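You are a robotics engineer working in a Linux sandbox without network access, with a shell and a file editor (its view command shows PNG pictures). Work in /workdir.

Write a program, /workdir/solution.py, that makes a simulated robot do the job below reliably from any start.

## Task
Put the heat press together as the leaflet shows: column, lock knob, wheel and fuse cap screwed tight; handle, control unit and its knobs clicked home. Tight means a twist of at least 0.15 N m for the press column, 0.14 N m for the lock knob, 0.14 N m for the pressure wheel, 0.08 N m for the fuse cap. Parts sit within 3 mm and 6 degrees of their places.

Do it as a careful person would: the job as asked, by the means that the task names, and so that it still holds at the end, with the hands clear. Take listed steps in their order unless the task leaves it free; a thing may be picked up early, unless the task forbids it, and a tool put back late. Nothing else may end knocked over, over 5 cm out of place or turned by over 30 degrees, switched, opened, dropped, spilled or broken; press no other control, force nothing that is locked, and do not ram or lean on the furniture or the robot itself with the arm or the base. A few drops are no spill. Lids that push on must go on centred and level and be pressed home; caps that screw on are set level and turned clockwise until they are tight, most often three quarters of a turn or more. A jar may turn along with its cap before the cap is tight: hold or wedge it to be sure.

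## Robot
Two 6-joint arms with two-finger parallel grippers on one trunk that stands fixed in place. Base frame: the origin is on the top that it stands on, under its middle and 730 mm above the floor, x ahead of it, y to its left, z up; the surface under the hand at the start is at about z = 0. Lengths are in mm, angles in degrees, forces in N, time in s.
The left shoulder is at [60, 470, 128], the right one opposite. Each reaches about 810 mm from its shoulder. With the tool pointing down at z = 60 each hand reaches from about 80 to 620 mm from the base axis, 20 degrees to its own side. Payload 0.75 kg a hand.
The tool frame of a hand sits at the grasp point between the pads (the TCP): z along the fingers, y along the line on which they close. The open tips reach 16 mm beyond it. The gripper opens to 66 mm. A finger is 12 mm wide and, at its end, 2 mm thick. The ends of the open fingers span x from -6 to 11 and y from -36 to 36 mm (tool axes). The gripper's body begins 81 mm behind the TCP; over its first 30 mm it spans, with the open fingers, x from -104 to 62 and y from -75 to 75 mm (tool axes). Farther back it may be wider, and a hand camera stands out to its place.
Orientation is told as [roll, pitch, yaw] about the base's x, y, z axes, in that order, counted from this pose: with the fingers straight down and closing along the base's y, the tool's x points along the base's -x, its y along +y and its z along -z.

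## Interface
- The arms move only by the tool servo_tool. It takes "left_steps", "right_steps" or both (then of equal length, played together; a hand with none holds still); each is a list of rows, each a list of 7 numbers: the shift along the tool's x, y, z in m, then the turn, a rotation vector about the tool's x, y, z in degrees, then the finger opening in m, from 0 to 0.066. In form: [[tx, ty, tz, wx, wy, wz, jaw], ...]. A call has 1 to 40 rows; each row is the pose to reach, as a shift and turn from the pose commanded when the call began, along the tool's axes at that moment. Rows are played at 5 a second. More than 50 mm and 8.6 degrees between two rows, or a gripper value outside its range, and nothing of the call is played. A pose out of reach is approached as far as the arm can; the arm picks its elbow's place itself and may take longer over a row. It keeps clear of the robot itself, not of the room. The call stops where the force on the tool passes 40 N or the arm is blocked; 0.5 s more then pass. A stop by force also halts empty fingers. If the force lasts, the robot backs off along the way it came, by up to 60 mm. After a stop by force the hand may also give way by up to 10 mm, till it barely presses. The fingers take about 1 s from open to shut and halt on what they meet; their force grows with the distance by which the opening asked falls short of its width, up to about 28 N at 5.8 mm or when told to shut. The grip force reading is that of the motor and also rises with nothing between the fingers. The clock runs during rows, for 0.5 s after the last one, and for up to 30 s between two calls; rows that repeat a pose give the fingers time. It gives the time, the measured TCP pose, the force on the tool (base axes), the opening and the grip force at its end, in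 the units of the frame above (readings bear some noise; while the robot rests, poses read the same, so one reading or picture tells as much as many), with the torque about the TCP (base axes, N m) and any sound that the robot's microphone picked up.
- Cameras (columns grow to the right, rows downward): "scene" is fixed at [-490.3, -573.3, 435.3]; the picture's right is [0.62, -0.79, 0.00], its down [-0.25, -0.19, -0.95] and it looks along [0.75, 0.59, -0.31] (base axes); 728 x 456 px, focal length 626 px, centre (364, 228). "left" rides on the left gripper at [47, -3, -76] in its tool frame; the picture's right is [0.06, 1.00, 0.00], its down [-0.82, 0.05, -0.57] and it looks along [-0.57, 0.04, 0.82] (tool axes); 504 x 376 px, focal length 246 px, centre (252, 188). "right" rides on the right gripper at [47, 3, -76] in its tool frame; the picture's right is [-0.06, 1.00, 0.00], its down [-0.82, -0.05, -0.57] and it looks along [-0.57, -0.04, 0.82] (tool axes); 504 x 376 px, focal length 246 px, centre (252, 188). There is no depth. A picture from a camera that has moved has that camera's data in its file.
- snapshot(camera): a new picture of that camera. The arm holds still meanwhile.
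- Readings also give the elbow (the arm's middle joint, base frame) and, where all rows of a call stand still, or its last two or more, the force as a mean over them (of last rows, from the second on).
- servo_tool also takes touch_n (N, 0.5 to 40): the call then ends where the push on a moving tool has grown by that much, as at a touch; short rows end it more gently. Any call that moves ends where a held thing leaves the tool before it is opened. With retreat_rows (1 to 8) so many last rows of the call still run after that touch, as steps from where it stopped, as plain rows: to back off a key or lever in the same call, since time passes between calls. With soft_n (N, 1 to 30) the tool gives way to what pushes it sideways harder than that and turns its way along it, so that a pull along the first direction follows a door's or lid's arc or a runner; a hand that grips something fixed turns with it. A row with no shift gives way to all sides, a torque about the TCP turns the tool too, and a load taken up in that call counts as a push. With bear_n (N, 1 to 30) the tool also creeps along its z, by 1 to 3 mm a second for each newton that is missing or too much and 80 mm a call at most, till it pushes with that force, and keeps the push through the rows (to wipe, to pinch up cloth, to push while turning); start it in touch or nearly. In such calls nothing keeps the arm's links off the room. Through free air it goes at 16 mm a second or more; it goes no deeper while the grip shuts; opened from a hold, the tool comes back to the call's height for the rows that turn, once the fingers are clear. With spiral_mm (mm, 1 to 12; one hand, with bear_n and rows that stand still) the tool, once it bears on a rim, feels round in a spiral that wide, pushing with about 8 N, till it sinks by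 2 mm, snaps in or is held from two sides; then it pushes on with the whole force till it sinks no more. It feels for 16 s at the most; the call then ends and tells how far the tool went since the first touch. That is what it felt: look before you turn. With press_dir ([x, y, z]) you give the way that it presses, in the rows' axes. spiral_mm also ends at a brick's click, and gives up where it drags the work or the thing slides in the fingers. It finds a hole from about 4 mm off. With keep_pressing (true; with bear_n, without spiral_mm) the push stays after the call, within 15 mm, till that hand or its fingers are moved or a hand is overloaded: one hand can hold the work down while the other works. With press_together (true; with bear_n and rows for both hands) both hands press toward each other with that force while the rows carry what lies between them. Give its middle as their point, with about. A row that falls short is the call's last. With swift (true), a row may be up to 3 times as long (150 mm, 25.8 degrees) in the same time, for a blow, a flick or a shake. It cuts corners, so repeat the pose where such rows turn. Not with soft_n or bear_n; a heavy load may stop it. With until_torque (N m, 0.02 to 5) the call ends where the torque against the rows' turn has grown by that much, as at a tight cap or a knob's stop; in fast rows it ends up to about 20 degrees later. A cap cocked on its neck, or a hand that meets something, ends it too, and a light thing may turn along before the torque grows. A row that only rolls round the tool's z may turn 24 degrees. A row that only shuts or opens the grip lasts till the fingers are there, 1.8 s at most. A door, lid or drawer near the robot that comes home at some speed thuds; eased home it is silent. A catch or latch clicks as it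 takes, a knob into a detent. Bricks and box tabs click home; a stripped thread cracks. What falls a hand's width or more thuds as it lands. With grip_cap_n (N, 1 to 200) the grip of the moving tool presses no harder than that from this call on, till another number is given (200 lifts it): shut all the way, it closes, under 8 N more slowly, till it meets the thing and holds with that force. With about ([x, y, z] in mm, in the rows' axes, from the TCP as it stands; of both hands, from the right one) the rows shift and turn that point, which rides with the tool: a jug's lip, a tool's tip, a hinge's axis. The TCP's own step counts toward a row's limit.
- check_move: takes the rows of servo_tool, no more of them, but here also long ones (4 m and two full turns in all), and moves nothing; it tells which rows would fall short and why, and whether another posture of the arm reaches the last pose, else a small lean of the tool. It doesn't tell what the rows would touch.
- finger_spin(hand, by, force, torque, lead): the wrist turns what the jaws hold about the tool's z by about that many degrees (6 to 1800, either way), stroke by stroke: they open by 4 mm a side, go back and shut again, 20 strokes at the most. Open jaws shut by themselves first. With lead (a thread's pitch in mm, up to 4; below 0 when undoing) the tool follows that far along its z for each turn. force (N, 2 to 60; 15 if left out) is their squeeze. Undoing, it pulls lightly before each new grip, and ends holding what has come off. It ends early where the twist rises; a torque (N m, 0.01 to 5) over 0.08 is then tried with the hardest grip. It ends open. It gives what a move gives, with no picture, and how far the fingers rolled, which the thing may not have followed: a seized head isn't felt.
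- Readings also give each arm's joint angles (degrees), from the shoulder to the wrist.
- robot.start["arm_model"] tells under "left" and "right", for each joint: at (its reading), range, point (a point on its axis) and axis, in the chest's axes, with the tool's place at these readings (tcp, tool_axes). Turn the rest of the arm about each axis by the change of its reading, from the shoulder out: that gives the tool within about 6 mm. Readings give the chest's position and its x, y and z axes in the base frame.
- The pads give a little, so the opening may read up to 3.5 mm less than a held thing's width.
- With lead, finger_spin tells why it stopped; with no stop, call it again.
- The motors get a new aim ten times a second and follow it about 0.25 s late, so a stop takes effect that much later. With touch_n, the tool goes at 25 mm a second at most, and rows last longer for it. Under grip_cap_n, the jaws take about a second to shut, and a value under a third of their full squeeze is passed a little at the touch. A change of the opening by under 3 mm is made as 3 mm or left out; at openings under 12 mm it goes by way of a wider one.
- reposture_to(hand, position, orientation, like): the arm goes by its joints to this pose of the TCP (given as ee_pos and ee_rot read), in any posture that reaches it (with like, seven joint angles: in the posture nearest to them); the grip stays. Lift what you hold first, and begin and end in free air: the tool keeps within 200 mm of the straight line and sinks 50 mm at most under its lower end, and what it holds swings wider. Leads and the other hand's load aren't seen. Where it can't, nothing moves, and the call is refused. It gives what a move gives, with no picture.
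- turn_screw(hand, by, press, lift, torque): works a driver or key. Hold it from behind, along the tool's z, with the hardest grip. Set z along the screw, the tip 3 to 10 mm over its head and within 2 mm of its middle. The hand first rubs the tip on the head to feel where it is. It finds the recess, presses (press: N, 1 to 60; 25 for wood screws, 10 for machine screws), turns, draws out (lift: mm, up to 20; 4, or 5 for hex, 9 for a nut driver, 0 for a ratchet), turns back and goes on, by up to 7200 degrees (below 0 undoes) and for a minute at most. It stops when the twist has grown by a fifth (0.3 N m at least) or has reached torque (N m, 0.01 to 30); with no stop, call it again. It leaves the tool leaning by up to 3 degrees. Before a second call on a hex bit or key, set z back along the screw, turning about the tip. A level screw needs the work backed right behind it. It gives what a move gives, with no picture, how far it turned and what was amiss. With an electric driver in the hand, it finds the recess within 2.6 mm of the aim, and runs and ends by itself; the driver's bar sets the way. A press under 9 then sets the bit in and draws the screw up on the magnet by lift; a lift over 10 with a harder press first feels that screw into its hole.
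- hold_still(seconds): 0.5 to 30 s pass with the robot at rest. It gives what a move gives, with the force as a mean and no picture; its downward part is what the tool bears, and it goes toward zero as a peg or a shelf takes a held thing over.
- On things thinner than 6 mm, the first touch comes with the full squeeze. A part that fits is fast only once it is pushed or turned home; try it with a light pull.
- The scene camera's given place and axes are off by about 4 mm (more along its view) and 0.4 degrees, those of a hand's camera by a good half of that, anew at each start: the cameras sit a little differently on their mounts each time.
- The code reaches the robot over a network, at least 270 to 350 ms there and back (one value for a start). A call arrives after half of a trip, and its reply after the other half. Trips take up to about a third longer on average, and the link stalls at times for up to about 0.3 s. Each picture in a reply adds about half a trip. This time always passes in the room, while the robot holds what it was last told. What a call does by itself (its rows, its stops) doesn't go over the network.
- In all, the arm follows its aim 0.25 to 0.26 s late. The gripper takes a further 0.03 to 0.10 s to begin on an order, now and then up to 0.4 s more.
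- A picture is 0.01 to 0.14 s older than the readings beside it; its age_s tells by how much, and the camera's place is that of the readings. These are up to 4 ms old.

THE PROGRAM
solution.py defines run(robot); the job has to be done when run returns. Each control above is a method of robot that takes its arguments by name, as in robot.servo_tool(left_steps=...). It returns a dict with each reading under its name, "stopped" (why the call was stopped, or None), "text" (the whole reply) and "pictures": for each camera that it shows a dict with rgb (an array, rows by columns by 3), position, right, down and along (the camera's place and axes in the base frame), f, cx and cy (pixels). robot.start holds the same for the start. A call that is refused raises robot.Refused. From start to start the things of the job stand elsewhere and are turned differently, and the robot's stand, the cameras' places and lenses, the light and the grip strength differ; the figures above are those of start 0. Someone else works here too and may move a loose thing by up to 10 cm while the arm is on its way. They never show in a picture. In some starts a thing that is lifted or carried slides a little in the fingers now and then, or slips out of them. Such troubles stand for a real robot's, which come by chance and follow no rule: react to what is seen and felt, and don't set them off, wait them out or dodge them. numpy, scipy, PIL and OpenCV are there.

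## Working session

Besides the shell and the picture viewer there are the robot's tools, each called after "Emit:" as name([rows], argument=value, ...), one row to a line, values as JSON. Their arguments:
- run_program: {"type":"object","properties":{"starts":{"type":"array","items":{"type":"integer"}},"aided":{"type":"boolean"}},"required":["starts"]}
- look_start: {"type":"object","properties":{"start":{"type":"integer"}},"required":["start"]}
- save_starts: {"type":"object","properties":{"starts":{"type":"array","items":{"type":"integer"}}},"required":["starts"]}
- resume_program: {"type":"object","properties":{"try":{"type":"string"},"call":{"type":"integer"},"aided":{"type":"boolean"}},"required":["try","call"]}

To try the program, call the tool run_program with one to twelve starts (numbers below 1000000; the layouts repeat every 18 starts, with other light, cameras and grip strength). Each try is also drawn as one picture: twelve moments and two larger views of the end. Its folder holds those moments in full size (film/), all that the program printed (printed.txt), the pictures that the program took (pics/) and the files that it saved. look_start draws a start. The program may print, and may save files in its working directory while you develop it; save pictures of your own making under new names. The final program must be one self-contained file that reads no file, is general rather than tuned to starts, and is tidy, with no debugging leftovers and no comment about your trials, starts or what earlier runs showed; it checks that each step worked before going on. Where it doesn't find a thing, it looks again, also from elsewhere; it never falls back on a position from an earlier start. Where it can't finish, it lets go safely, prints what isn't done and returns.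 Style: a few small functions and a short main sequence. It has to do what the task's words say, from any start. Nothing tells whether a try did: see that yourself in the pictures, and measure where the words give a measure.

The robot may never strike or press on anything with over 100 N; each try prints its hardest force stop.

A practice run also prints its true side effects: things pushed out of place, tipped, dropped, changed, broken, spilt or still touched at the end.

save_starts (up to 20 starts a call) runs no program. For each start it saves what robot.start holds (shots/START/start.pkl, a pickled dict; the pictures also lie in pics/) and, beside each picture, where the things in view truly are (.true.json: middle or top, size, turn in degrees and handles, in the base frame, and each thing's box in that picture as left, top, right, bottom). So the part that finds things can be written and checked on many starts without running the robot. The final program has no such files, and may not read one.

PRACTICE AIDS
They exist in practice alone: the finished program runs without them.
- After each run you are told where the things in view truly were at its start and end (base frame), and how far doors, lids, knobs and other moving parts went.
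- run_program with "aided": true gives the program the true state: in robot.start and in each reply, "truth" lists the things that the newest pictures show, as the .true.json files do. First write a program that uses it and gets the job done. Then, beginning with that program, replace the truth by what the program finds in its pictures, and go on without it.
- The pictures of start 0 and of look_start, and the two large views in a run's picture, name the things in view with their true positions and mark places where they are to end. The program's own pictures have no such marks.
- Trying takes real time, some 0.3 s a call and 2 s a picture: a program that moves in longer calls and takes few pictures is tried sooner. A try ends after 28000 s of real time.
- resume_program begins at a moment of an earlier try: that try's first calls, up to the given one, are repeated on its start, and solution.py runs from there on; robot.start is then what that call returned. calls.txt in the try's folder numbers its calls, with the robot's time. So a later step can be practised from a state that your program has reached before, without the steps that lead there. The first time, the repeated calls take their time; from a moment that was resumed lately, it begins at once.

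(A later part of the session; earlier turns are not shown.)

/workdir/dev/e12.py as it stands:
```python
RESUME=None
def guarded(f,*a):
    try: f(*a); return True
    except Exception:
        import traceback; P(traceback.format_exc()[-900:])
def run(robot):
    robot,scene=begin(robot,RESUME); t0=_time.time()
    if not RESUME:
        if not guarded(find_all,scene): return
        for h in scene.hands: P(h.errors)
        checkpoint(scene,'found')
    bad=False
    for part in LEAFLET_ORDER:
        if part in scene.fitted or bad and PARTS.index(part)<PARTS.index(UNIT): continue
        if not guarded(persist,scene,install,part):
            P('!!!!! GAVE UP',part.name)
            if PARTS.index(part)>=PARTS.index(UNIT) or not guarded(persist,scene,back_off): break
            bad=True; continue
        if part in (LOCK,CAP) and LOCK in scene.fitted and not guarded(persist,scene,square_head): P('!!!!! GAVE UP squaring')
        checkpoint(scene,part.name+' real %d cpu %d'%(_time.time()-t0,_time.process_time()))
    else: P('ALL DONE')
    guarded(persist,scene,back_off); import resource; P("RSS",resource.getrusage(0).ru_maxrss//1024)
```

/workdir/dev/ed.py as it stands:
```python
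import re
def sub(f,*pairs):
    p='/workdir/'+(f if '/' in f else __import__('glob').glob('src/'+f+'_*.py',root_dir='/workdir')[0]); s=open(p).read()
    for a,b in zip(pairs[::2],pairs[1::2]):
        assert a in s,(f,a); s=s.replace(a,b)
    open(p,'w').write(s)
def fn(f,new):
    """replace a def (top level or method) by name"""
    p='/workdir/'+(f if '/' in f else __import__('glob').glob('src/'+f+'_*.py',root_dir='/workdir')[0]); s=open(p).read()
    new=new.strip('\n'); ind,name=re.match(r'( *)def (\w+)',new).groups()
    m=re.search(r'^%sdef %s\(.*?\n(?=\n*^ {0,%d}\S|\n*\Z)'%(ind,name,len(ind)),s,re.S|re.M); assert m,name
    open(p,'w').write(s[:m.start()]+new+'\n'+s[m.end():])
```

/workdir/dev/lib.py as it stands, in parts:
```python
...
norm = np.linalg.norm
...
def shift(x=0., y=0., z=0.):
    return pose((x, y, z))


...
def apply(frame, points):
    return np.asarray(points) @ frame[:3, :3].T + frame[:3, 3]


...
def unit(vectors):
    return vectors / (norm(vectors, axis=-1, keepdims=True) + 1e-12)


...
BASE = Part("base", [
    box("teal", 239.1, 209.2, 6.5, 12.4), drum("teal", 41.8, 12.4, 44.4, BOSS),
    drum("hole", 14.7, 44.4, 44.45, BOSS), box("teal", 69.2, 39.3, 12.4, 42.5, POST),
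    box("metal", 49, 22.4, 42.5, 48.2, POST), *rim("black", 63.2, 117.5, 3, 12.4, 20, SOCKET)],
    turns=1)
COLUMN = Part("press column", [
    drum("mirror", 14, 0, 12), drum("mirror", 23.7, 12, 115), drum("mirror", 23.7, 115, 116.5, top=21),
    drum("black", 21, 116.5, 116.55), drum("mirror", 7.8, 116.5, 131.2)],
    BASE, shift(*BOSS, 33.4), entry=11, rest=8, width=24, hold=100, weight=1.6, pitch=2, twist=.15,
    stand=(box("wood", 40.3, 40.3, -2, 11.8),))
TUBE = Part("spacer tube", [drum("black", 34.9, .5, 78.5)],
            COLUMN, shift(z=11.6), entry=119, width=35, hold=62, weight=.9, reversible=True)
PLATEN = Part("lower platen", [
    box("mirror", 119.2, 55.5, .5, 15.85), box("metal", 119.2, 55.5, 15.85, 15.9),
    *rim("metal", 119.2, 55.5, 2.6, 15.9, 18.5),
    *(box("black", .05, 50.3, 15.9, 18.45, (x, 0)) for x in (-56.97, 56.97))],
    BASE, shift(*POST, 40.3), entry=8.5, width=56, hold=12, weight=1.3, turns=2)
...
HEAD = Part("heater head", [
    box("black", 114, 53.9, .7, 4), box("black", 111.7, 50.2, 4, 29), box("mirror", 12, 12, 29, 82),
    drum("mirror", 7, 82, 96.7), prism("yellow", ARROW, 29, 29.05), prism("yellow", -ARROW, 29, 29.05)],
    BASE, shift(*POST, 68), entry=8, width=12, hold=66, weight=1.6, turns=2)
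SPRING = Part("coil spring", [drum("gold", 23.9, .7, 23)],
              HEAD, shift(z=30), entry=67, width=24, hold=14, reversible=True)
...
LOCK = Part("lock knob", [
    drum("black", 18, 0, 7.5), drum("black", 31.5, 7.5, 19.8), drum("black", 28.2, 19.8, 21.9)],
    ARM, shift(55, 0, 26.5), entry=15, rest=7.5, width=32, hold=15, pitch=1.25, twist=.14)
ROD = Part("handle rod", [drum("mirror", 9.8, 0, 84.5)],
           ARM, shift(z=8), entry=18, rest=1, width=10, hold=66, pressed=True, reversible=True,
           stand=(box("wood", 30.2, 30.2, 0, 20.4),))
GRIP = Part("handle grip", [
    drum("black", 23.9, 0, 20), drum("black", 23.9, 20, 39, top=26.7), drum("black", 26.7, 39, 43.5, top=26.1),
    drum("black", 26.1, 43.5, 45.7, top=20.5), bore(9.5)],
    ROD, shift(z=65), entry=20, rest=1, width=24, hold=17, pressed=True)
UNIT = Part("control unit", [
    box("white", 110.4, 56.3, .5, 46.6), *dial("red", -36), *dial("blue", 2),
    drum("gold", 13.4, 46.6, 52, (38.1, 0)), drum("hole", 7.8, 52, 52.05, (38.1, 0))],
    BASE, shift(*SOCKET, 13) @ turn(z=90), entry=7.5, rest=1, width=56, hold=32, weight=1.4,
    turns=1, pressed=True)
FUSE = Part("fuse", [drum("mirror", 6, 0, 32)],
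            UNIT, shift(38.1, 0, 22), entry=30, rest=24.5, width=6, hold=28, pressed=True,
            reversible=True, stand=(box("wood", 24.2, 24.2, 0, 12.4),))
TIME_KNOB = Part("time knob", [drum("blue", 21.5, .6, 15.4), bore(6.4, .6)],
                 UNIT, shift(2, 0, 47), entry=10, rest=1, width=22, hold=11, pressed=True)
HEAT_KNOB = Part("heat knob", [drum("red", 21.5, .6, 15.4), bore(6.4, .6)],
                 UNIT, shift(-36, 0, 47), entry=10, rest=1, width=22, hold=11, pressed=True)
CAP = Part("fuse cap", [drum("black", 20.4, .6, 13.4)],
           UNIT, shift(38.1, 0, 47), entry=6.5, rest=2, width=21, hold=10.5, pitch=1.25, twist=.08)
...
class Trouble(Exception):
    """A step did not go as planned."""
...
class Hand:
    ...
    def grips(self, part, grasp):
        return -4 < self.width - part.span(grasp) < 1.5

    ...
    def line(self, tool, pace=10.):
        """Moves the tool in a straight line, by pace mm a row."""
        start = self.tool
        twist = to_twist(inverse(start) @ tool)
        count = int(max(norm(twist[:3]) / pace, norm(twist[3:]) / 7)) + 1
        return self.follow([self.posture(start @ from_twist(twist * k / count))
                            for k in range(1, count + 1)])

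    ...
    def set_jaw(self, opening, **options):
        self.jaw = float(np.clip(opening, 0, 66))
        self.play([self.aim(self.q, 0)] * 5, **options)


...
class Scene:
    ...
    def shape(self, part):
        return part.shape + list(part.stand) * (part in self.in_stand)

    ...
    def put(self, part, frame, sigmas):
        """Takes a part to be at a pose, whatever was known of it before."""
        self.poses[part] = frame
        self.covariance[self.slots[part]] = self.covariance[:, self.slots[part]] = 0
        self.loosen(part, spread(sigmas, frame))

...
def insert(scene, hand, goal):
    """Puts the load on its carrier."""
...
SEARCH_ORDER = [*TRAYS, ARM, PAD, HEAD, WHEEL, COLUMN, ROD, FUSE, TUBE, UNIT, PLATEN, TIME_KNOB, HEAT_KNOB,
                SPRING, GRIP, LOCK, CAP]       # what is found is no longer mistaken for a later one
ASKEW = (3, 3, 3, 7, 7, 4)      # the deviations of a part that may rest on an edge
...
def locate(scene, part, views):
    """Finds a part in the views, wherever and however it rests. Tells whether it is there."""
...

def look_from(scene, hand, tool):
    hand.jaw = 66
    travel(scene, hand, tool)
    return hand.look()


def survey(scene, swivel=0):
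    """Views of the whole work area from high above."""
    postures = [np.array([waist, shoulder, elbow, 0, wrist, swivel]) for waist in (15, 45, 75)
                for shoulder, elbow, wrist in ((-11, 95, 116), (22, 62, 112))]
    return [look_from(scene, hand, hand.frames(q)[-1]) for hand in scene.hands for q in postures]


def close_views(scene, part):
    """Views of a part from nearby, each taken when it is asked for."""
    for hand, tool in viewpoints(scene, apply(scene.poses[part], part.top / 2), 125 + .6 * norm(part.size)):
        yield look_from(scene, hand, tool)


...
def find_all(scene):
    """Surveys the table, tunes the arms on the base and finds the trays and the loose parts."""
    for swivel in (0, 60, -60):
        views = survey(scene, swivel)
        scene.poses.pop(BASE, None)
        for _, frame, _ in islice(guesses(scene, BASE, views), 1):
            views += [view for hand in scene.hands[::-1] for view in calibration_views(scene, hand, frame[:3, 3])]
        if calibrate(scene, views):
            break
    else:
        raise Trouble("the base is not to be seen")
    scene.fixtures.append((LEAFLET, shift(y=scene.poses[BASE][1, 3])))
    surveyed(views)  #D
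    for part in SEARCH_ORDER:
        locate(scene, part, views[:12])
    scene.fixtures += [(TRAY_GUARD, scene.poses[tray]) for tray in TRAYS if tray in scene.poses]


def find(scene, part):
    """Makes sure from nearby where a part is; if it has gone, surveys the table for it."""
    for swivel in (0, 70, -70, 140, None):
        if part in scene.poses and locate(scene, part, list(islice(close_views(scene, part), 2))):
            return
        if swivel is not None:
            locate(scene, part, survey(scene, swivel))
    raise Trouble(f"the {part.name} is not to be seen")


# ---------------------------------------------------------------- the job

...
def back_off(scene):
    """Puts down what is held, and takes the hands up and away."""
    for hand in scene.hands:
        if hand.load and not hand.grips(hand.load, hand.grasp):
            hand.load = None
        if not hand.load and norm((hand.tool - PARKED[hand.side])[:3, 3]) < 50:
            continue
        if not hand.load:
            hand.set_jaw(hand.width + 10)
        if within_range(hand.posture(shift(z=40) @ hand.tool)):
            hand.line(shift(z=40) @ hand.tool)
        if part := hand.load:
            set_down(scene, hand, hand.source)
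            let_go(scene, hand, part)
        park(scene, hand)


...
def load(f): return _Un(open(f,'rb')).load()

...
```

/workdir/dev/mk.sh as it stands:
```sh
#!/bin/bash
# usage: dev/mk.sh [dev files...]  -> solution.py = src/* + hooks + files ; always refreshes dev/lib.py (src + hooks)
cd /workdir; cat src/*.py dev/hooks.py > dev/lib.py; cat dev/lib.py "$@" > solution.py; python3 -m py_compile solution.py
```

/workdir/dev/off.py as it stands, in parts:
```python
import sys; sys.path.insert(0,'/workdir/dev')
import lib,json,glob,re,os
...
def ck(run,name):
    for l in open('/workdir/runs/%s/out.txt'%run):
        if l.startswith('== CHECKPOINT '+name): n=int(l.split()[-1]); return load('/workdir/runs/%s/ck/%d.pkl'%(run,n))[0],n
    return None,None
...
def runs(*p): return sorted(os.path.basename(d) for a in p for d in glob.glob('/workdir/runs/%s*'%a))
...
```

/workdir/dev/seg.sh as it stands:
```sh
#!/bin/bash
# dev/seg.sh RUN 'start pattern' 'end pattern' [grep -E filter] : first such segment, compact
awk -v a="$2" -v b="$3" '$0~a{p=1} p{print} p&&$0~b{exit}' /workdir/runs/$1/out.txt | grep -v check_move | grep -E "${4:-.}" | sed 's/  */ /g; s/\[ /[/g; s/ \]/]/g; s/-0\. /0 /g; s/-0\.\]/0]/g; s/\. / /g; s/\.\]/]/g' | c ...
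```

```bash
cd /workdir; grep -H '!!!!!' runs/044*/out.txt | cut -c6-160; grep -H 'left the tool\|thud\|crack' runs/044*/out.txt | cut -c6-200; dev/seg.sh 044_start70 'CHECKPOINT pressure' 'GAVE UP lock' . 200 | tail -40
```

```text
044_start54/out.txt:!!!!! TROUBLE 441 the pressure wheel is not where it was
044_start55/out.txt:!!!!! TROUBLE 540 the lock knob is not where it was
044_start55/out.txt:!!!!! TROUBLE 1034 the fuse does not go home
044_start56/out.txt:!!!!! TROUBLE 1205 the control unit is not where it was
044_start70/out.txt:!!!!! TROUBLE 290 the left hand was stopped on its way
044_start70/out.txt:!!!!! TROUBLE 666 neither hand can take the lock knob to its place
044_start70/out.txt:!!!!! TROUBLE 789 the lock knob is not to be seen
044_start70/out.txt:!!!!! TROUBLE 851 neither hand can take the lock knob to its place
044_start70/out.txt:!!!!! TROUBLE 888 neither hand can take the lock knob to its place
044_start70/out.txt:!!!!! TROUBLE 925 neither hand can take the lock knob to its place
044_start70/out.txt:!!!!! GAVE UP lock knob
044_start70/out.txt:   [289 servo_tool t=730.2] stopped in row 9 (left hand): the held thing left the tool; the commanded pose is now the measured one
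 755 see lock knob q0.82 n10 d[0.7 0.1 2 -0.2 0.4 -0.1]
 759 locate lock knob: 0.19 s0.70 q0.28 (72 -262) U0 | 0.19 s0.54 q0.34 (54 -242) L-132 | 0.17 s0.37 q0.45 (64 -326) L0
 785 locate lock knob: 0.29 s0.59 q0.48 (72 -250) U0 | 0.18 s0.42 q0.44 (66 -328) L0 | 0.18 s0.44 q0.41 (66 -256) L60
 785 see lock knob q0.54 n23 d[-0.5 -1.5 0.6 0 0 0.1]
 785 see lock knob q0.54 n27 d[-2.7 -4.2 -5.4 0 0 0]
 785 see lock knob q0.53 n16 d[3.5 -0.8 2.2 0 0 -0.1]
 789 locate lock knob: 0.17 s0.46 q0.38 (54 -238) L48 | 0.16 s0.50 q0.32 (70 -252) U0 | 0.12 s0.54 q0.22 (56 -234) U0
!!!!! TROUBLE 789 the lock knob is not to be seen
 817 locate lock knob: 0.29 s0.77 q0.38 (72 -254) U0 | 0.26 s0.60 q0.43 (70 -254) L-120 | 0.23 s0.59 q0.39 (54 -240) L48
 817 see lock knob q0.85 n12 d[2.8 -0.8 0.7 -0.1 -1.2 0.2]
 817 see lock knob q0.73 n14 d[-0.2 -0.1 0.4 0 -1.1 0]
 817 see lock knob q0.57 n6 d[-0.2 1.8 0.7 0.1 -0.1 0.2]
 821 locate lock knob: 0.24 s0.74 q0.32 (72 -260) U0 | 0.18 s0.53 q0.34 (54 -240) L-132 | 0.16 s0.37 q0.45 (64 -326) L0
 821 see lock knob q0.45 n32 d[-0.2 -3.3 -0.6 0.1 0 0]
 821 see lock knob q0.71 n34 d[0.3 -1 -0.1 -0.2 0 0]
!!!!! TROUBLE 851 neither hand can take the lock knob to its place
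 858 locate lock knob: 0.20 s0.70 q0.29 (72 -260) U0 | 0.18 s0.54 q0.34 (54 -240) L-132 | 0.16 s0.36 q0.45 (64 -324) L0
 858 see lock knob q0.45 n32 d[-0.4 -4.3 2.8 1.4 -3 0.1]
 858 see lock knob q0.71 n34 d[1.5 -3 2.6 -0.3 -2 -0.2]
!!!!! TROUBLE 888 neither hand can take the lock knob to its place
 895 locate lock knob: 0.22 s0.72 q0.31 (70 -258) U0 | 0.18 s0.53 q0.34 (54 -240) L-132 | 0.17 s0.38 q0.46 (64 -326) L0
 895 see lock knob q0.74 n33 d[1.5 -0.2 2.5 -0.1 -3.4 0]
 895 see lock knob q0.24 n37 d[0.3 0 -0.1 0.1 -0.9 0.1]
!!!!! TROUBLE 925 neither hand can take the lock knob to its place
Traceback (most recent call last):
 File "solution.py", line 1866, in guarded
 try: f(*a); return True
 ~^^^^
 File "solution.py", line 1742, in persist
 return step(scene, *arguments)
 File "solution.py", line 1708, in install
 bring(scene, part)
 ~~~~~^^^^^^^^^^^^^
 File "solution.py", line 1674, in bring
 plan, final = plan_move(scene, part)
 ~~~~~~~~~^^^^^^^^^^^^^
 File "solution.py", line 1148, in plan_move
 raise Trouble(f"neither hand can take the {part.name} to its place")
<run_path>.Trouble: neither hand can take the lock knob to its place
!!!!! GAVE UP lock knob
```

```bash
cd /workdir; grep 'locate lock\|locate handle grip\|locate fuse cap\|locate spacer' runs/044_start70/out.txt | head -12 | cut -c1-200; ls runs/044_start70/o | grep -E '^00[0-9]{2}_see_(knob|grip)' | tail -12
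```

```text
 49 locate spacer tube: 0.92 s1.22 q0.75 (302 234) U0 | 0.11 s0.34 q0.31 (88 -348) L125 | 0.09 s0.39 q0.24 (308 248) L65
 49 locate handle grip: 0.66 s1.00 q0.66 (78 -326) U0 | 0.60 s0.78 q0.77 (62 -248) L-36 | 0.44 s0.78 q0.56 (62 -248) L144
 49 locate lock knob: 0.29 s0.73 q0.39 (74 -256) U0 | 0.27 s0.61 q0.44 (56 -242) L48 | 0.25 s0.61 q0.41 (56 -242) L-132
 49 locate fuse cap: 0.83 s1.37 q0.60 (208 -450) U0 | 0.29 s0.74 q0.39 (208 -450) L165 | 0.23 s0.74 q0.31 (208 -450) L-15
 190 locate spacer tube: 1.13 s1.40 q0.81 (302 234) U0 | 0.28 s0.35 q0.81 (302 235) U1 | 0.09 s0.88 q0.10 (158 -68) U0
 634 locate lock knob: 0.27 s0.75 q0.36 (72 -254) U0 | 0.25 s0.58 q0.43 (70 -254) L-120 | 0.23 s0.58 q0.39 (70 -254) L60
 638 locate lock knob: 0.29 s0.75 q0.39 (72 -260) U0 | 0.16 s0.33 q0.47 (66 -328) L0 | 0.15 s0.50 q0.30 (56 -242) L-132
 673 locate lock knob: 0.28 s0.70 q0.41 (72 -260) U0 | 0.16 s0.52 q0.31 (54 -242) L-132 | 0.16 s0.52 q0.30 (54 -242) L48
 699 locate lock knob: 0.31 s0.75 q0.41 (72 -254) U0 | 0.29 s0.59 q0.49 (70 -254) L-132 | 0.27 s0.59 q0.46 (70 -254) L48
 703 locate lock knob: 0.18 s0.50 q0.36 (76 -244) U0 | 0.13 s0.54 q0.25 (58 -234) U0 | 0.12 s0.43 q0.27 (56 -236) L132
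 729 locate lock knob: 0.16 s0.57 q0.28 (68 -252) L60 | 0.15 s0.57 q0.27 (68 -252) L-120 | 0.12 s0.43 q0.28 (66 -326) L0
 755 locate lock knob: 0.23 s0.66 q0.35 (74 -254) U0 | 0.20 s0.53 q0.37 (56 -242) L48 | 0.19 s0.42 q0.45 (66 -328) L0
0049_see_grip.jpg
0049_see_knob.jpg
```

```bash
cd /workdir && python3 - <<'E'
import sys; sys.path.insert(0,'/workdir/dev')
from ed import *
sub('i','SPRING, GRIP, LOCK, CAP]','SPRING, LOCK, GRIP, CAP]')
fn('i','''
def find(scene, part):
    """Makes sure from nearby where a part is; if it has gone, surveys the table for it and for its like."""
    alike = [each for each in SEARCH_ORDER if each not in scene.fitted and each.shape[0].colour == part.shape[0].colour]
    for swivel in (0, 70, -70, 140, None):
        if part in scene.poses and locate(scene, part, list(islice(close_views(scene, part), 2))):
            return
        if swivel is not None:
            locate_anew(scene, alike, survey(scene, swivel))
    raise Trouble(f"the {part.name} is not to be seen")
''')
sub('i','''def look_from(''','''def locate_anew(scene, parts, views):
    for part in parts:
        scene.poses.pop(part, None)
    for part in parts:
        locate(scene, part, views)


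def look_from(''','''    for part in SEARCH_ORDER:
        locate(scene, part, views[:12])
''','''    locate_anew(scene, SEARCH_ORDER, views[:12])
''')
sub('g','''        raise Trouble(f"neither hand can take the {part.name} to its place")''','''        del scene.poses[part]       # it may have been mistaken
        raise Trouble(f"neither hand can take the {part.name} to its place")''')
E
dev/mk.sh dev/e12.py; cat > /tmp/t4.py <<'E'
import sys; sys.path.insert(0,'/workdir/dev')
from off import *
J=[]
lib.judged=lambda part,s=None,f=None,q=None: s is not None and J.append((q*s*(q>.45),apply(f,part.top/2)[:2]))
for run in runs(*sys.argv[1:]):
    sc,n=ck(run,'found')
    if sc is None: continue
    sv,cv,tr=load('runs/%s/survey.pkl'%run)
    for v in sv+cv: v.hand=sc.hands[v.hand.side=='right']
    old={p:sc.poses.pop(p,None) for p in (LOCK,GRIP,CAP)}; out=[]
    for p in (LOCK,GRIP,CAP):
        J.clear(); ok=locate(sc,p,sv); J.sort(key=lambda j:-j[0])
        oth=max([m for m,x in J if norm(x-J[0][1])>20],default=0)
        out.append('%s %.2f/%.2f d%.0f'%(p.name[-4:],J[0][0],oth,norm(apply(sc.poses[p],p.top/2)-apply(old[p],p.top/2)) if ok and old[p] is not None else -1))
    print(run,*out,sep=' | ',flush=True)
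E
(python3 /tmp/t4.py 044 036 > /tmp/a.txt 2>&1 &); python3 /tmp/t4.py 041 037; sleep 5; cat /tmp/a.txt
```

```text
037_start38 | knob 0.61/0.00 d0 | grip 0.73/0.00 d0 |  cap 0.89/0.00 d0
037_start43 | knob 0.87/0.00 d0 | grip 0.59/0.00 d0 |  cap 0.81/0.00 d0
037_start45 | knob 0.74/0.00 d0 | grip 0.66/0.00 d0 |  cap 0.81/0.00 d0
037_start46 | knob 0.91/0.00 d0 | grip 0.64/0.00 d1 |  cap 0.82/0.00 d0
037_start48 | knob 0.87/0.00 d0 | grip 0.69/0.00 d0 |  cap 0.84/0.00 d0
037_start49 | knob 0.88/0.00 d0 | grip 0.70/0.00 d0 |  cap 0.79/0.00 d0
037_start50 | knob 0.90/0.00 d0 | grip 0.60/0.00 d0 |  cap 0.80/0.00 d0
037_start51 | knob 0.81/0.00 d0 | grip 0.67/0.00 d0 |  cap 0.73/0.00 d0
037_start52 | knob 0.86/0.00 d0 | grip 0.65/0.00 d0 |  cap 0.71/0.00 d0
037_start53 | knob 0.67/0.27 d0 | grip 0.64/0.00 d0 |  cap 0.83/0.00 d0
041_start22 | knob 0.86/0.00 d0 | grip 0.68/0.00 d0 |  cap 0.57/0.00 d0
041_start39 | knob 0.95/0.00 d0 | grip 0.68/0.00 d0 |  cap 0.80/0.00 d0
041_start42 | knob 0.92/0.00 d0 | grip 0.64/0.00 d0 |  cap 0.90/0.00 d0
041_start43 | knob 0.88/0.00 d0 | grip 0.61/0.00 d0 |  cap 0.66/0.00 d0
041_start44 | knob 0.73/0.00 d0 | grip 0.54/0.00 d1 |  cap 0.73/0.00 d0
041_start45 | knob 0.70/0.26 d0 | grip 0.66/0.00 d0 |  cap 0.78/0.00 d0
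041_start46 | knob 0.96/0.00 d0 | grip 0.63/0.00 d1 |  cap 0.79/0.00 d0
041_start48 | knob 0.88/0.00 d0 | grip 0.69/0.00 d0 |  cap 0.78/0.00 d0
041_start49 | knob 0.88/0.00 d0 | grip 0.69/0.00 d0 |  cap 0.79/0.00 d0
041_start51 | knob 0.81/0.00 d0 | grip 0.66/0.00 d0 |  cap 0.74/0.00 d0
036_start36 | knob 0.97/0.32 d0 | grip 0.71/0.00 d0 |  cap 0.66/0.00 d0
036_start37 | knob 0.82/0.00 d0 | grip 0.59/0.00 d0 |  cap 0.69/0.00 d0
036_start39 | knob 0.95/0.00 d0 | grip 0.69/0.00 d0 |  cap 0.80/0.00 d0
036_start40 | knob 0.90/0.00 d0 | grip 0.68/0.00 d0 |  cap 0.69/0.00 d0
036_start41 | knob 0.89/0.00 d0 | grip 0.64/0.00 d0 |  cap 0.77/0.00 d0
036_start42 | knob 0.85/0.00 d0 | grip 0.64/0.00 d0 |  cap 0.91/0.00 d0
036_start44 | knob 0.68/0.00 d1 | grip 0.52/0.00 d1 |  cap 0.73/0.00 d0
036_start47 | knob 0.92/0.00 d0 | grip 0.74/0.00 d0 |  cap 0.78/0.00 d0
044_start54 | knob 0.94/0.30 d0 | grip 0.71/0.00 d0 |  cap 0.61/0.00 d0
044_start55 | knob 0.84/0.26 d0 | grip 0.59/0.00 d0 |  cap 0.63/0.00 d0
044_start56 | knob 0.62/0.00 d0 | grip 0.71/0.00 d0 |  cap 0.88/0.00 d0
044_start59 | knob 0.86/0.00 d0 | grip 0.64/0.00 d0 |  cap 0.77/0.00 d0
044_start62 | knob 0.70/0.00 d0 | grip 0.53/0.00 d0 |  cap 0.71/0.00 d0
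044_start63 | knob 0.80/0.26 d0 | grip 0.67/0.00 d0 |  cap 0.82/0.00 d0
044_start65 | knob 0.80/0.00 d0 | grip 0.73/0.00 d0 |  cap 0.77/0.00 d0
044_start68 | knob 0.90/0.00 d0 | grip 0.61/0.00 d0 |  cap 0.79/0.00 d0
044_start70 | knob 0.89/0.28 d-1 | grip 0.62/0.00 d81 |  cap 0.82/0.00 d0
044_start71 | knob 0.63/0.00 d0 | grip 0.65/0.00 d0 |  cap 0.76/0.00 d0
```

```bash
cd /workdir && python3 - <<'E'
import sys; sys.path.insert(0,'/workdir/dev')
from ed import *
sub('j','''        if hand.load and not hand.grips(hand.load, hand.grasp):
            hand.load = None
''','''        if hand.load and not hand.grips(hand.load, hand.grasp):     # it will be looked for below the hand
            scene.put(hand.load, shift(*(hand.tool @ hand.grasp - hand.source)[:2, 3]) @ hand.source, ASKEW)
            hand.load = None
''')
E
cat > dev/e18.py <<'E'

# dev experiment: lets chosen parts fall once, to practise the recovery
_start=int(_os.getcwd().split('start')[-1]); _rng=np.random.default_rng(_start)
_drop=[{COLUMN,FUSE,CAP},{ROD,FUSE,TIME_KNOB},{COLUMN,ROD,HEAT_KNOB,UNIT},{TUBE,PLATEN,HEAD,SPRING,LOCK,GRIP,FUSE}][_start%4]
_pick=pick
def pick(scene,part,plan):
    _pick(scene,part,plan)
    if part in _drop:
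        _drop.remove(part); h=plan.hand; d=unit((scene.poses[BASE]-h.tool)[:2,3])
        h.line(shift(*d*_rng.uniform(0,30),_rng.uniform(10,40))@h.tool,pace=20)
        h.jaw=66; h.line(shift(*d*40,20)@h.tool,pace=20); h.set_jaw(0)
        raise Trouble('INJECTED DROP '+part.name)
E
dev/mk.sh dev/e12.py dev/e18.py
```

```text
(no output)
```

Emit:
run_program(starts=[36,37,38,39,40,41,42,43,45,52], aided=true)

```text
start 36: the program ran to its end; ended at 1432 s after 633 calls; force stops 2, the hardest at 42 N; side effects: none; picture: runs/045_start36/film.png
truly, at the start (base frame, mm): heat press base middle [263.0, 98.0, 25.0], turned 10.0 degrees; lower platen middle [231.0, 440.0, 15.0], turned -90.0 degrees; silicone pad middle [314.0, 439.0, 11.0], turned -90.0 degrees; heater head middle [399.0, 438.0, 54.0], turned -90.0 degrees; coil spring middle [69.0, 317.0, 13.0], turned 160.0 degrees; spacer tube middle [139.0, 312.0, 40.0], turned -3.0 degrees; press arm middle [474.0, 413.0, 18.0], turned 0.0 degrees; fuse middle [385.0, -285.0, 21.0], turned -90.0 degrees; press column middle [463.0, 294.0, 73.0], turned -90.0 degrees; lock knob middle [146.0, -72.0, 12.0], turned 87.0 degrees; pressure wheel middle [50.0, -141.0, 12.0], turned -143.0 degrees; handle rod middle [460.0, -285.0, 48.0], turned -90.0 degrees; handle grip middle [115.0, -136.0, 13.0], turned 176.0 degrees; control unit middle [425.0, -125.0, 34.0], turned -90.0 degrees; heat knob middle [305.0, -85.0, 13.0], turned 140.0 degrees; time knob middle [383.0, -355.0, 8.0], turned -79.0 degrees
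truly, at the end (base frame, mm): heat press base middle [263.0, 98.0, 25.0], turned 10.0 degrees; lower platen middle [231.0, 440.0, 15.0], turned -90.0 degrees; silicone pad middle [314.0, 439.0, 11.0], turned -90.0 degrees; heater head middle [399.0, 438.0, 54.0], turned -90.0 degrees; coil spring middle [69.0, 317.0, 13.0], turned 160.0 degrees; spacer tube middle [139.0, 312.0, 40.0], turned -3.0 degrees; press arm middle [474.0, 413.0, 18.0], turned 0.0 degrees; press column middle [528.0, 322.0, 20.0], turned -58.0 degrees; lock knob middle [146.0, -72.0, 12.0], turned 87.0 degrees; pressure wheel middle [50.0, -141.0, 12.0], turned -143.0 degrees; handle rod middle [462.0, -283.0, 48.0], turned -90.0 degrees; handle grip middle [115.0, -136.0, 13.0], turned 176.0 degrees; control unit middle [342.0, 101.0, 43.0], turned 10.0 degrees; heat knob middle [348.0, 66.0, 69.0], turned -180.0 degrees; time knob middle [341.0, 103.0, 69.0], turned -107.0 degrees; fuse cap middle [335.0, 139.0, 68.0], turned -33.0 degrees

start 37: the program ran to its end; ended at 2796 s after 1265 calls; force stops 1, the hardest at 40 N; side effects: none; picture: runs/045_start37/film.png
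truly, at the start (base frame, mm): heat press base middle [341.0, 156.0, 25.0], turned 171.0 degrees; lower platen middle [232.0, 492.0, 15.0], turned -90.0 degrees; silicone pad middle [315.0, 492.0, 11.0], turned -90.0 degrees; heater head middle [400.0, 492.0, 54.0], turned -90.0 degrees; coil spring middle [273.0, 333.0, 18.0], turned -172.0 degrees; spacer tube middle [224.0, 369.0, 45.0], turned 98.0 degrees; press arm middle [475.0, 467.0, 18.0], turned 0.0 degrees; fuse middle [385.0, -235.0, 21.0], turned -90.0 degrees; press column middle [465.0, 348.0, 73.0], turned -90.0 degrees; lock knob middle [232.0, -220.0, 17.0], turned 75.0 degrees; pressure wheel middle [110.0, -244.0, 12.0], turned -7.0 degrees; handle rod middle [460.0, -235.0, 48.0], turned -90.0 degrees; handle grip middle [83.0, -60.0, 13.0], turned -151.0 degrees; control unit middle [405.0, -75.0, 34.0], turned -114.0 degrees; heat knob middle [290.0, -72.0, 13.0], turned 104.0 degrees; time knob middle [436.0, -154.0, 13.0], turned -68.0 degrees
truly, at the end (base frame, mm): heat press base middle [341.0, 156.0, 25.0], turned 171.0 degrees; lower platen middle [387.0, 193.0, 50.0], turned 172.0 degrees; silicone pad middle [387.0, 193.0, 62.0], turned 172.0 degrees; heater head middle [389.0, 193.0, 117.0], turned 171.0 degrees; coil spring middle [389.0, 193.0, 111.0], turned -44.0 degrees; spacer tube middle [370.0, 85.0, 85.0], turned 76.0 degrees; press arm middle [380.0, 139.0, 137.0], turned 170.0 degrees; fuse middle [384.0, -236.0, 21.0], turned -83.0 degrees; lock knob middle [370.0, 85.0, 162.0], turned 101.0 degrees; pressure wheel middle [389.0, 193.0, 162.0], turned 60.0 degrees; handle rod middle [322.0, 196.0, 18.0], turned -9.0 degrees; handle grip middle [83.0, -60.0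, 13.0], turned -151.0 degrees; control unit middle [265.0, 178.0, 42.0], turned 171.0 degrees; heat knob middle [290.0, -72.0, 13.0], turned 104.0 degrees; time knob middle [436.0, -154.0, 13.0], turned -69.0 degrees; fuse cap middle [420.0, -258.0, 12.0], turned -13.0 degrees

start 38: the program ran to its end; ended at 1410 s after 712 calls; force stops 1, the hardest at 41 N; side effects: none; picture: runs/045_start38/film.png
truly, at the start (base frame, mm): heat press base middle [315.0, 45.0, 25.0], turned 18.0 degrees; lower platen middle [232.0, 392.0, 15.0], turned -90.0 degrees; silicone pad middle [315.0, 392.0, 11.0], turned -90.0 degrees; heater head middle [400.0, 392.0, 54.0], turned -90.0 degrees; coil spring middle [327.0, 255.0, 18.0], turned 46.0 degrees; spacer tube middle [147.0, 320.0, 40.0], turned -4.0 degrees; press arm middle [475.0, 367.0, 18.0], turned 0.0 degrees; fuse middle [385.0, -335.0, 21.0], turned -90.0 degrees; press column middle [465.0, 248.0, 73.0], turned -90.0 degrees; lock knob middle [212.0, -136.0, 17.0], turned -63.0 degrees; pressure wheel middle [129.0, -199.0, 12.0], turned -149.0 degrees; handle rod middle [460.0, -335.0, 48.0], turned -90.0 degrees; handle grip middle [276.0, -322.0, 18.0], turned -78.0 degrees; control unit middle [425.0, -175.0, 34.0], turned -90.0 degrees; heat knob middle [315.0, -170.0, 13.0], turned -90.0 degrees; time knob middle [431.0, -278.0, 13.0], turned -159.0 degrees
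truly, at the end (base frame, mm): heat press base middle [315.0, 45.0, 25.0], turned 18.0 degrees; lower platen middle [232.0, 392.0, 15.0], turned -90.0 degrees; silicone pad middle [315.0, 392.0, 11.0], turned -90.0 degrees; heater head middle [400.0, 392.0, 54.0], turned -90.0 degrees; coil spring middle [327.0, 255.0, 18.0], turned 46.0 degrees; spacer tube middle [147.0, 320.0, 40.0], turned -4.0 degrees; press arm middle [475.0, 367.0, 18.0], turned 0.0 degrees; press column middle [454.0, 236.0, 85.0], turned -86.0 degrees; lock knob middle [212.0, -136.0, 17.0], turned -63.0 degrees; pressure wheel middle [129.0, -199.0, 12.0], turned -149.0 degrees; handle rod middle [459.0, -335.0, 48.0], turned -90.0 degrees; handle grip middle [280.0, -322.0, 18.0], turned 1.0 degrees; control unit middle [392.0, 60.0, 42.0], turned 18.0 degrees; heat knob middle [404.0, 26.0, 68.0], turned -100.0 degrees; time knob middle [392.0, 62.0, 68.0], turned -128.0 degrees; fuse cap middle [381.0, 96.0, 66.0], turned -105.0 degrees

start 39: the program ran to its end; ended at 3214 s after 1479 calls; force stops 0; side effects: none; picture: runs/045_start39/film.png
truly, at the start (base frame, mm): heat press base middle [333.0, 125.0, 25.0], turned -86.0 degrees; lower platen middle [161.0, 318.0, 10.0], turned 100.0 degrees; silicone pad middle [311.0, 505.0, 11.0], turned -89.0 degrees; heater head middle [396.0, 507.0, 54.0], turned -89.0 degrees; coil spring middle [230.0, 344.0, 18.0], turned -138.0 degrees; spacer tube middle [290.0, 406.0, 45.0], turned 146.0 degrees; press arm middle [471.0, 484.0, 18.0], turned 1.0 degrees; fuse middle [385.0, -235.0, 21.0], turned -90.0 degrees; press column middle [464.0, 364.0, 73.0], turned -89.0 degrees; lock knob middle [70.0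, -248.0, 12.0], turned 123.0 degrees; pressure wheel middle [264.0, -217.0, 17.0], turned 56.0 degrees; handle rod middle [460.0, -235.0, 48.0], turned -90.0 degrees; handle grip middle [61.0, -74.0, 13.0], turned -139.0 degrees; control unit middle [425.0, -75.0, 34.0], turned -90.0 degrees; heat knob middle [315.0, -70.0, 13.0], turned -90.0 degrees; time knob middle [457.0, -310.0, 8.0], turned -97.0 degrees
truly, at the end (base frame, mm): heat press base middle [333.0, 125.0, 25.0], turned -86.0 degrees; lower platen middle [286.0, 162.0, 50.0], turned 94.0 degrees; silicone pad middle [286.0, 162.0, 62.0], turned 94.0 degrees; heater head middle [285.0, 167.0, 117.0], turned -91.0 degrees; coil spring middle [285.0, 167.0, 111.0], turned -33.0 degrees; spacer tube middle [395.0, 169.0, 85.0], turned 138.0 degrees; press arm middle [340.0, 168.0, 137.0], turned -89.0 degrees; fuse middle [347.0, -177.0, 8.0], turned -41.0 degrees; press column middle [395.0, 169.0, 99.0], turned -117.0 degrees; lock knob middle [183.0, 25.0, 12.0], turned -165.0 degrees; pressure wheel middle [285.0, 167.0, 162.0], turned 69.0 degrees; handle rod middle [460.0, -236.0, 48.0], turned -90.0 degrees; handle grip middle [61.0, -74.0, 13.0], turned -139.0 degrees; control unit middle [329.0, 46.0, 42.0], turned -86.0 degrees; heat knob middle [315.0, -71.0, 13.0], turned -90.0 degrees; time knob middle [457.0, -310.0, 8.0], turned -97.0 degrees

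start 40: the program ran to its end; ended at 1201 s after 603 calls; force stops 3, the hardest at 43 N; side effects: none; picture: runs/045_start40/film.png
truly, at the start (base frame, mm): heat press base middle [366.0, 93.0, 25.0], turned -172.0 degrees; lower platen middle [235.0, 441.0, 15.0], turned -90.0 degrees; silicone pad middle [315.0, 341.0, 11.0], turned 94.0 degrees; heater head middle [365.0, 480.0, 54.0], turned 3.0 degrees; coil spring middle [122.0, 289.0, 13.0], turned -40.0 degrees; spacer tube middle [145.0, 310.0, 17.0], turned -118.0 degrees; press arm middle [478.0, 417.0, 18.0], turned 0.0 degrees; fuse middle [385.0, -285.0, 21.0], turned -90.0 degrees; press column middle [474.0, 297.0, 73.0], turned -90.0 degrees; lock knob middle [135.0, -127.0, 12.0], turned -63.0 degrees; pressure wheel middle [104.0, -323.0, 12.0], turned 87.0 degrees; handle rod middle [460.0, -285.0, 48.0], turned -90.0 degrees; handle grip middle [136.0, -46.0, 13.0], turned -157.0 degrees; control unit middle [425.0, -125.0, 34.0], turned -90.0 degrees; heat knob middle [292.0, -114.0, 13.0], turned -11.0 degrees; time knob middle [302.0, -365.0, 8.0], turned 99.0 degrees
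truly, at the end (base frame, mm): heat press base middle [366.0, 93.0, 25.0], turned -172.0 degrees; lower platen middle [234.0, 442.0, 15.0], turned -90.0 degrees; silicone pad middle [315.0, 341.0, 11.0], turned 94.0 degrees; heater head middle [365.0, 480.0, 54.0], turned 3.0 degrees; coil spring middle [122.0, 289.0, 13.0], turned -40.0 degrees; spacer tube middle [145.0, 310.0, 17.0], turned -118.0 degrees; press arm middle [478.0, 417.0, 18.0], turned 0.0 degrees; press column middle [509.0, 192.0, 12.0], turned 1.0 degrees; lock knob middle [135.0, -127.0, 12.0], turned -63.0 degrees; pressure wheel middle [104.0, -323.0, 12.0], turned 87.0 degrees; handle rod middle [460.0, -285.0, 48.0], turned -90.0 degrees; handle grip middle [136.0, -46.0, 13.0], turned -157.0 degrees; control unit middle [288.0, 92.0, 42.0], turned -172.0 degrees; heat knob middle [283.0, 128.0, 68.0], turned 0.0 degrees; time knob middle [288.0, 90.0, 68.0], turned 135.0 degrees; fuse cap middle [293.0, 55.0, 66.0], turned -51.0 degrees

start 41: the program ran to its end; ended at 2369 s after 1115 calls; force stops 0; side effects: none; picture: runs/045_start41/film.png
truly, at the start (base frame, mm): heat press base middle [294.0, 35.0, 25.0], turned 161.0 degrees; lower platen middle [232.0, 392.0, 15.0], turned -90.0 degrees; silicone pad middle [293.0, 273.0, 11.0], turned 12.0 degrees; heater head middle [400.0, 392.0, 54.0], turned -90.0 degrees; coil spring middle [107.0, 220.0, 13.0], turned 77.0 degrees; spacer tube middle [144.0, 365.0, 40.0], turned 158.0 degrees; press arm middle [475.0, 367.0, 18.0], turned 0.0 degrees; fuse middle [385.0, -335.0, 21.0], turned -90.0 degrees; press column middle [465.0, 248.0, 73.0], turned -90.0 degrees; lock knob middle [233.0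, -181.0, 17.0], turned -2.0 degrees; pressure wheel middle [96.0, -145.0, 12.0], turned 168.0 degrees; handle rod middle [460.0, -335.0, 48.0], turned -90.0 degrees; handle grip middle [165.0, -360.0, 13.0], turned 40.0 degrees; control unit middle [425.0, -175.0, 34.0], turned -90.0 degrees; heat knob middle [315.0, -170.0, 13.0], turned -90.0 degrees; time knob middle [544.0, -382.0, 8.0], turned -115.0 degrees
truly, at the end (base frame, mm): heat press base middle [294.0, 35.0, 25.0], turned 161.0 degrees; lower platen middle [347.0, 65.0, 50.0], turned -18.0 degrees; silicone pad middle [347.0, 65.0, 62.0], turned -18.0 degrees; heater head middle [347.0, 64.0, 117.0], turned 160.0 degrees; coil spring middle [347.0, 64.0, 111.0], turned 134.0 degrees; spacer tube middle [311.0, -39.0, 85.0], turned -27.0 degrees; press arm middle [328.0, 12.0, 137.0], turned 161.0 degrees; fuse middle [384.0, -329.0, 33.0], turned -90.0 degrees; press column middle [310.0, -39.0, 99.0], turned -122.0 degrees; lock knob middle [310.0, -39.0, 162.0], turned -26.0 degrees; pressure wheel middle [347.0, 64.0, 162.0], turned -2.0 degrees; handle rod middle [453.0, -261.0, 10.0], turned 177.0 degrees; handle grip middle [165.0, -360.0, 13.0], turned 40.0 degrees; control unit middle [224.0, 70.0, 42.0], turned 161.0 degrees; heat knob middle [319.0, -170.0, 13.0], turned -90.0 degrees; time knob middle [544.0, -382.0, 8.0], turned -115.0 degrees

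start 42: the program ran to its end; ended at 1935 s after 876 calls; force stops 2, the hardest at 42 N; side effects: none; picture: runs/045_start42/film.png
truly, at the start (base frame, mm): heat press base middle [330.0, 112.0, 25.0], turned -96.0 degrees; lower platen middle [265.0, 425.0, 15.0], turned 15.0 degrees; silicone pad middle [320.0, 335.0, 11.0], turned -4.0 degrees; heater head middle [400.0, 442.0, 54.0], turned -90.0 degrees; coil spring middle [50.0, 328.0, 13.0], turned 47.0 degrees; spacer tube middle [109.0, 264.0, 40.0], turned 29.0 degrees; press arm middle [475.0, 417.0, 18.0], turned 0.0 degrees; fuse middle [385.0, -285.0, 21.0], turned -90.0 degrees; press column middle [465.0, 298.0, 73.0], turned -90.0 degrees; lock knob middle [52.0, -92.0, 12.0], turned -155.0 degrees; pressure wheel middle [264.0, -93.0, 17.0], turned 34.0 degrees; handle rod middle [460.0, -285.0, 48.0], turned -90.0 degrees; handle grip middle [124.0, -290.0, 13.0], turned -98.0 degrees; control unit middle [425.0, -125.0, 34.0], turned -90.0 degrees; heat knob middle [331.0, -108.0, 13.0], turned 50.0 degrees; time knob middle [369.0, -180.0, 13.0], turned -19.0 degrees
truly, at the end (base frame, mm): heat press base middle [330.0, 112.0, 25.0], turned -96.0 degrees; lower platen middle [265.0, 425.0, 15.0], turned 15.0 degrees; silicone pad middle [320.0, 335.0, 11.0], turned -4.0 degrees; heater head middle [400.0, 442.0, 54.0], turned -90.0 degrees; coil spring middle [50.0, 328.0, 13.0], turned 47.0 degrees; spacer tube middle [109.0, 264.0, 40.0], turned 29.0 degrees; press arm middle [475.0, 417.0, 18.0], turned 0.0 degrees; fuse middle [350.0, 32.0, 51.0], turned -51.0 degrees; press column middle [506.0, 192.0, 12.0], turned -4.0 degrees; lock knob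 middle [52.0, -92.0, 12.0], turned -155.0 degrees; pressure wheel middle [264.0, -94.0, 17.0], turned 34.0 degrees; handle rod middle [459.0, -286.0, 48.0], turned -90.0 degrees; handle grip middle [124.0, -290.0, 13.0], turned -98.0 degrees; control unit middle [312.0, 36.0, 42.0], turned -97.0 degrees; heat knob middle [262.0, 44.0, 67.0], turned 46.0 degrees; time knob middle [314.0, 36.0, 68.0], turned 4.0 degrees

start 43: the program ran to its end; ended at 2977 s after 1321 calls; force stops 1, the hardest at 40 N; side effects: none; picture: runs/045_start43/film.png
truly, at the start (base frame, mm): heat press base middle [316.0, 32.0, 25.0], turned -166.0 degrees; lower platen middle [232.0, 392.0, 15.0], turned -90.0 degrees; silicone pad middle [315.0, 392.0, 11.0], turned -90.0 degrees; heater head middle [400.0, 392.0, 54.0], turned -90.0 degrees; coil spring middle [309.0, 279.0, 18.0], turned 153.0 degrees; spacer tube middle [58.0, 282.0, 40.0], turned 2.0 degrees; press arm middle [475.0, 367.0, 18.0], turned 0.0 degrees; fuse middle [385.0, -335.0, 21.0], turned -90.0 degrees; press column middle [465.0, 248.0, 73.0], turned -90.0 degrees; lock knob middle [112.0, -114.0, 12.0], turned -2.0 degrees; pressure wheel middle [83.0, -247.0, 12.0], turned 125.0 degrees; handle grip middle [231.0, -272.0, 18.0], turned -41.0 degrees; control unit middle [425.0, -175.0, 34.0], turned -90.0 degrees; heat knob middle [315.0, -170.0, 13.0], turned -90.0 degrees; time knob middle [330.0, -235.0, 13.0], turned -139.0 degrees; fuse cap middle [482.0, -284.0, 12.0], turned -120.0 degrees
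truly, at the end (base frame, mm): heat press base middle [316.0, 32.0, 25.0], turned -166.0 degrees; lower platen middle [344.0, 86.0, 50.0], turned 15.0 degrees; silicone pad middle [345.0, 85.0, 62.0], turned 14.0 degrees; heater head middle [344.0, 86.0, 117.0], turned -166.0 degrees; coil spring middle [319.0, 286.0, 17.0], turned 161.0 degrees; spacer tube middle [371.0, -21.0, 85.0], turned -56.0 degrees; press arm middle [475.0, 367.0, 18.0], turned 0.0 degrees; fuse middle [248.0, -14.0, 51.0], turned 133.0 degrees; press column middle [371.0, -21.0, 99.0], turned -118.0 degrees; lock knob middle [112.0, -114.0, 12.0], turned -2.0 degrees; pressure wheel middle [83.0, -247.0, 12.0], turned 125.0 degrees; handle rod middle [464.0, -335.0, 48.0], turned -90.0 degrees; handle grip middle [232.0, -276.0, 18.0], turned -120.0 degrees; control unit middle [238.0, 23.0, 42.0], turned -166.0 degrees; heat knob middle [230.0, 58.0, 68.0], turned -57.0 degrees; time knob middle [239.0, 21.0, 68.0], turned -110.0 degrees

start 45: the program ran to its end; ended at 3409 s after 1628 calls; force stops 7, the hardest at 40 N; side effects: none; picture: runs/045_start45/film.png
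truly, at the start (base frame, mm): heat press base middle [346.0, 66.0, 25.0], turned -93.0 degrees; lower platen middle [232.0, 392.0, 15.0], turned -90.0 degrees; silicone pad middle [315.0, 392.0, 11.0], turned -90.0 degrees; heater head middle [403.0, 362.0, 54.0], turned -87.0 degrees; coil spring middle [245.0, 300.0, 18.0], turned -143.0 degrees; spacer tube middle [130.0, 322.0, 40.0], turned 145.0 degrees; press arm middle [475.0, 367.0, 18.0], turned 0.0 degrees; fuse middle [385.0, -335.0, 21.0], turned -90.0 degrees; press column middle [465.0, 248.0, 73.0], turned -90.0 degrees; lock knob middle [270.0, -229.0, 17.0], turned 8.0 degrees; pressure wheel middle [121.0, -140.0, 12.0], turned -79.0 degrees; handle grip middle [132.0, -354.0, 13.0], turned -116.0 degrees; control unit middle [425.0, -175.0, 34.0], turned -90.0 degrees; heat knob middle [474.0, -86.0, 8.0], turned -93.0 degrees; time knob middle [318.0, -281.0, 13.0], turned 56.0 degrees; fuse cap middle [376.0, -420.0, 7.0], turned -117.0 degrees
truly, at the end (base frame, mm): heat press base middle [346.0, 66.0, 25.0], turned -93.0 degrees; lower platen middle [303.0, 108.0, 50.0], turned -92.0 degrees; silicone pad middle [303.0, 108.0, 62.0], turned 88.0 degrees; heater head middle [303.0, 108.0, 117.0], turned -93.0 degrees; spacer tube middle [413.0, 103.0, 85.0], turned -38.0 degrees; press arm middle [358.0, 105.0, 137.0], turned -93.0 degrees; fuse middle [365.0, -36.0, 62.0], turned 58.0 degrees; lock knob middle [413.0, 103.0, 162.0], turned 20.0 degrees; pressure wheel middle [303.0, 108.0, 162.0], turned -25.0 degrees; handle rod middle [358.0, 105.0, 175.0], turned -39.0 degrees; handle grip middle [357.0, 105.0, 220.0], turned -127.0 degrees; control unit middle [333.0, -12.0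, 42.0], turned -93.0 degrees; heat knob middle [297.0, -10.0, 68.0], turned -145.0 degrees; time knob middle [335.0, -12.0, 68.0], turned 60.0 degrees; fuse cap middle [371.0, -13.0, 66.0], turned -120.0 degrees; platen tray middle [350.0, 340.0, 10.0], turned -90.0 degrees

start 52: the program ran to its end; ended at 1149 s after 537 calls; force stops 0; side effects: none; picture: runs/045_start52/film.png
truly, at the start (base frame, mm): heat press base middle [281.0, -12.0, 25.0], turned -155.0 degrees; lower platen middle [232.0, 342.0, 15.0], turned -90.0 degrees; silicone pad middle [63.0, 246.0, 6.0], turned -137.0 degrees; heater head middle [355.0, 319.0, 54.0], turned 156.0 degrees; coil spring middle [159.0, 163.0, 13.0], turned -67.0 degrees; spacer tube middle [296.0, 227.0, 45.0], turned 17.0 degrees; press arm middle [475.0, 317.0, 18.0], turned 0.0 degrees; fuse middle [385.0, -385.0, 21.0], turned -90.0 degrees; press column middle [465.0, 198.0, 73.0], turned -90.0 degrees; lock knob middle [68.0, -338.0, 12.0], turned 76.0 degrees; pressure wheel middle [268.0, -414.0, 17.0], turned -57.0 degrees; handle rod middle [460.0, -385.0, 48.0], turned -90.0 degrees; handle grip middle [59.0, -258.0, 13.0], turned -137.0 degrees; control unit middle [425.0, -225.0, 34.0], turned -90.0 degrees; heat knob middle [315.0, -220.0, 13.0], turned -90.0 degrees; time knob middle [358.0, -330.0, 13.0], turned 28.0 degrees
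truly, at the end (base frame, mm): heat press base middle [281.0, -12.0, 25.0], turned -155.0 degrees; lower platen middle [232.0, 342.0, 15.0], turned -90.0 degrees; silicone pad middle [63.0, 246.0, 6.0], turned -137.0 degrees; heater head middle [355.0, 319.0, 54.0], turned 156.0 degrees; coil spring middle [159.0, 163.0, 13.0], turned -67.0 degrees; spacer tube middle [296.0, 227.0, 45.0], turned 17.0 degrees; press arm middle [475.0, 317.0, 18.0], turned 0.0 degrees; fuse middle [381.0, -346.0, 8.0], turned -1.0 degrees; press column middle [453.0, 185.0, 85.0], turned -88.0 degrees; lock knob middle [68.0, -338.0, 12.0], turned 76.0 degrees; pressure wheel middle [268.0, -414.0, 17.0], turned -57.0 degrees; handle rod middle [460.0, -385.0, 48.0], turned -90.0 degrees; handle grip middle [59.0, -258.0, 13.0], turned -137.0 degrees; control unit middle [206.0, -35.0, 42.0], turned -155.0 degrees; heat knob middle [315.0, -220.0, 13.0], turned -90.0 degrees; time knob middle [358.0, -330.0, 13.0], turned 28.0 degrees
```

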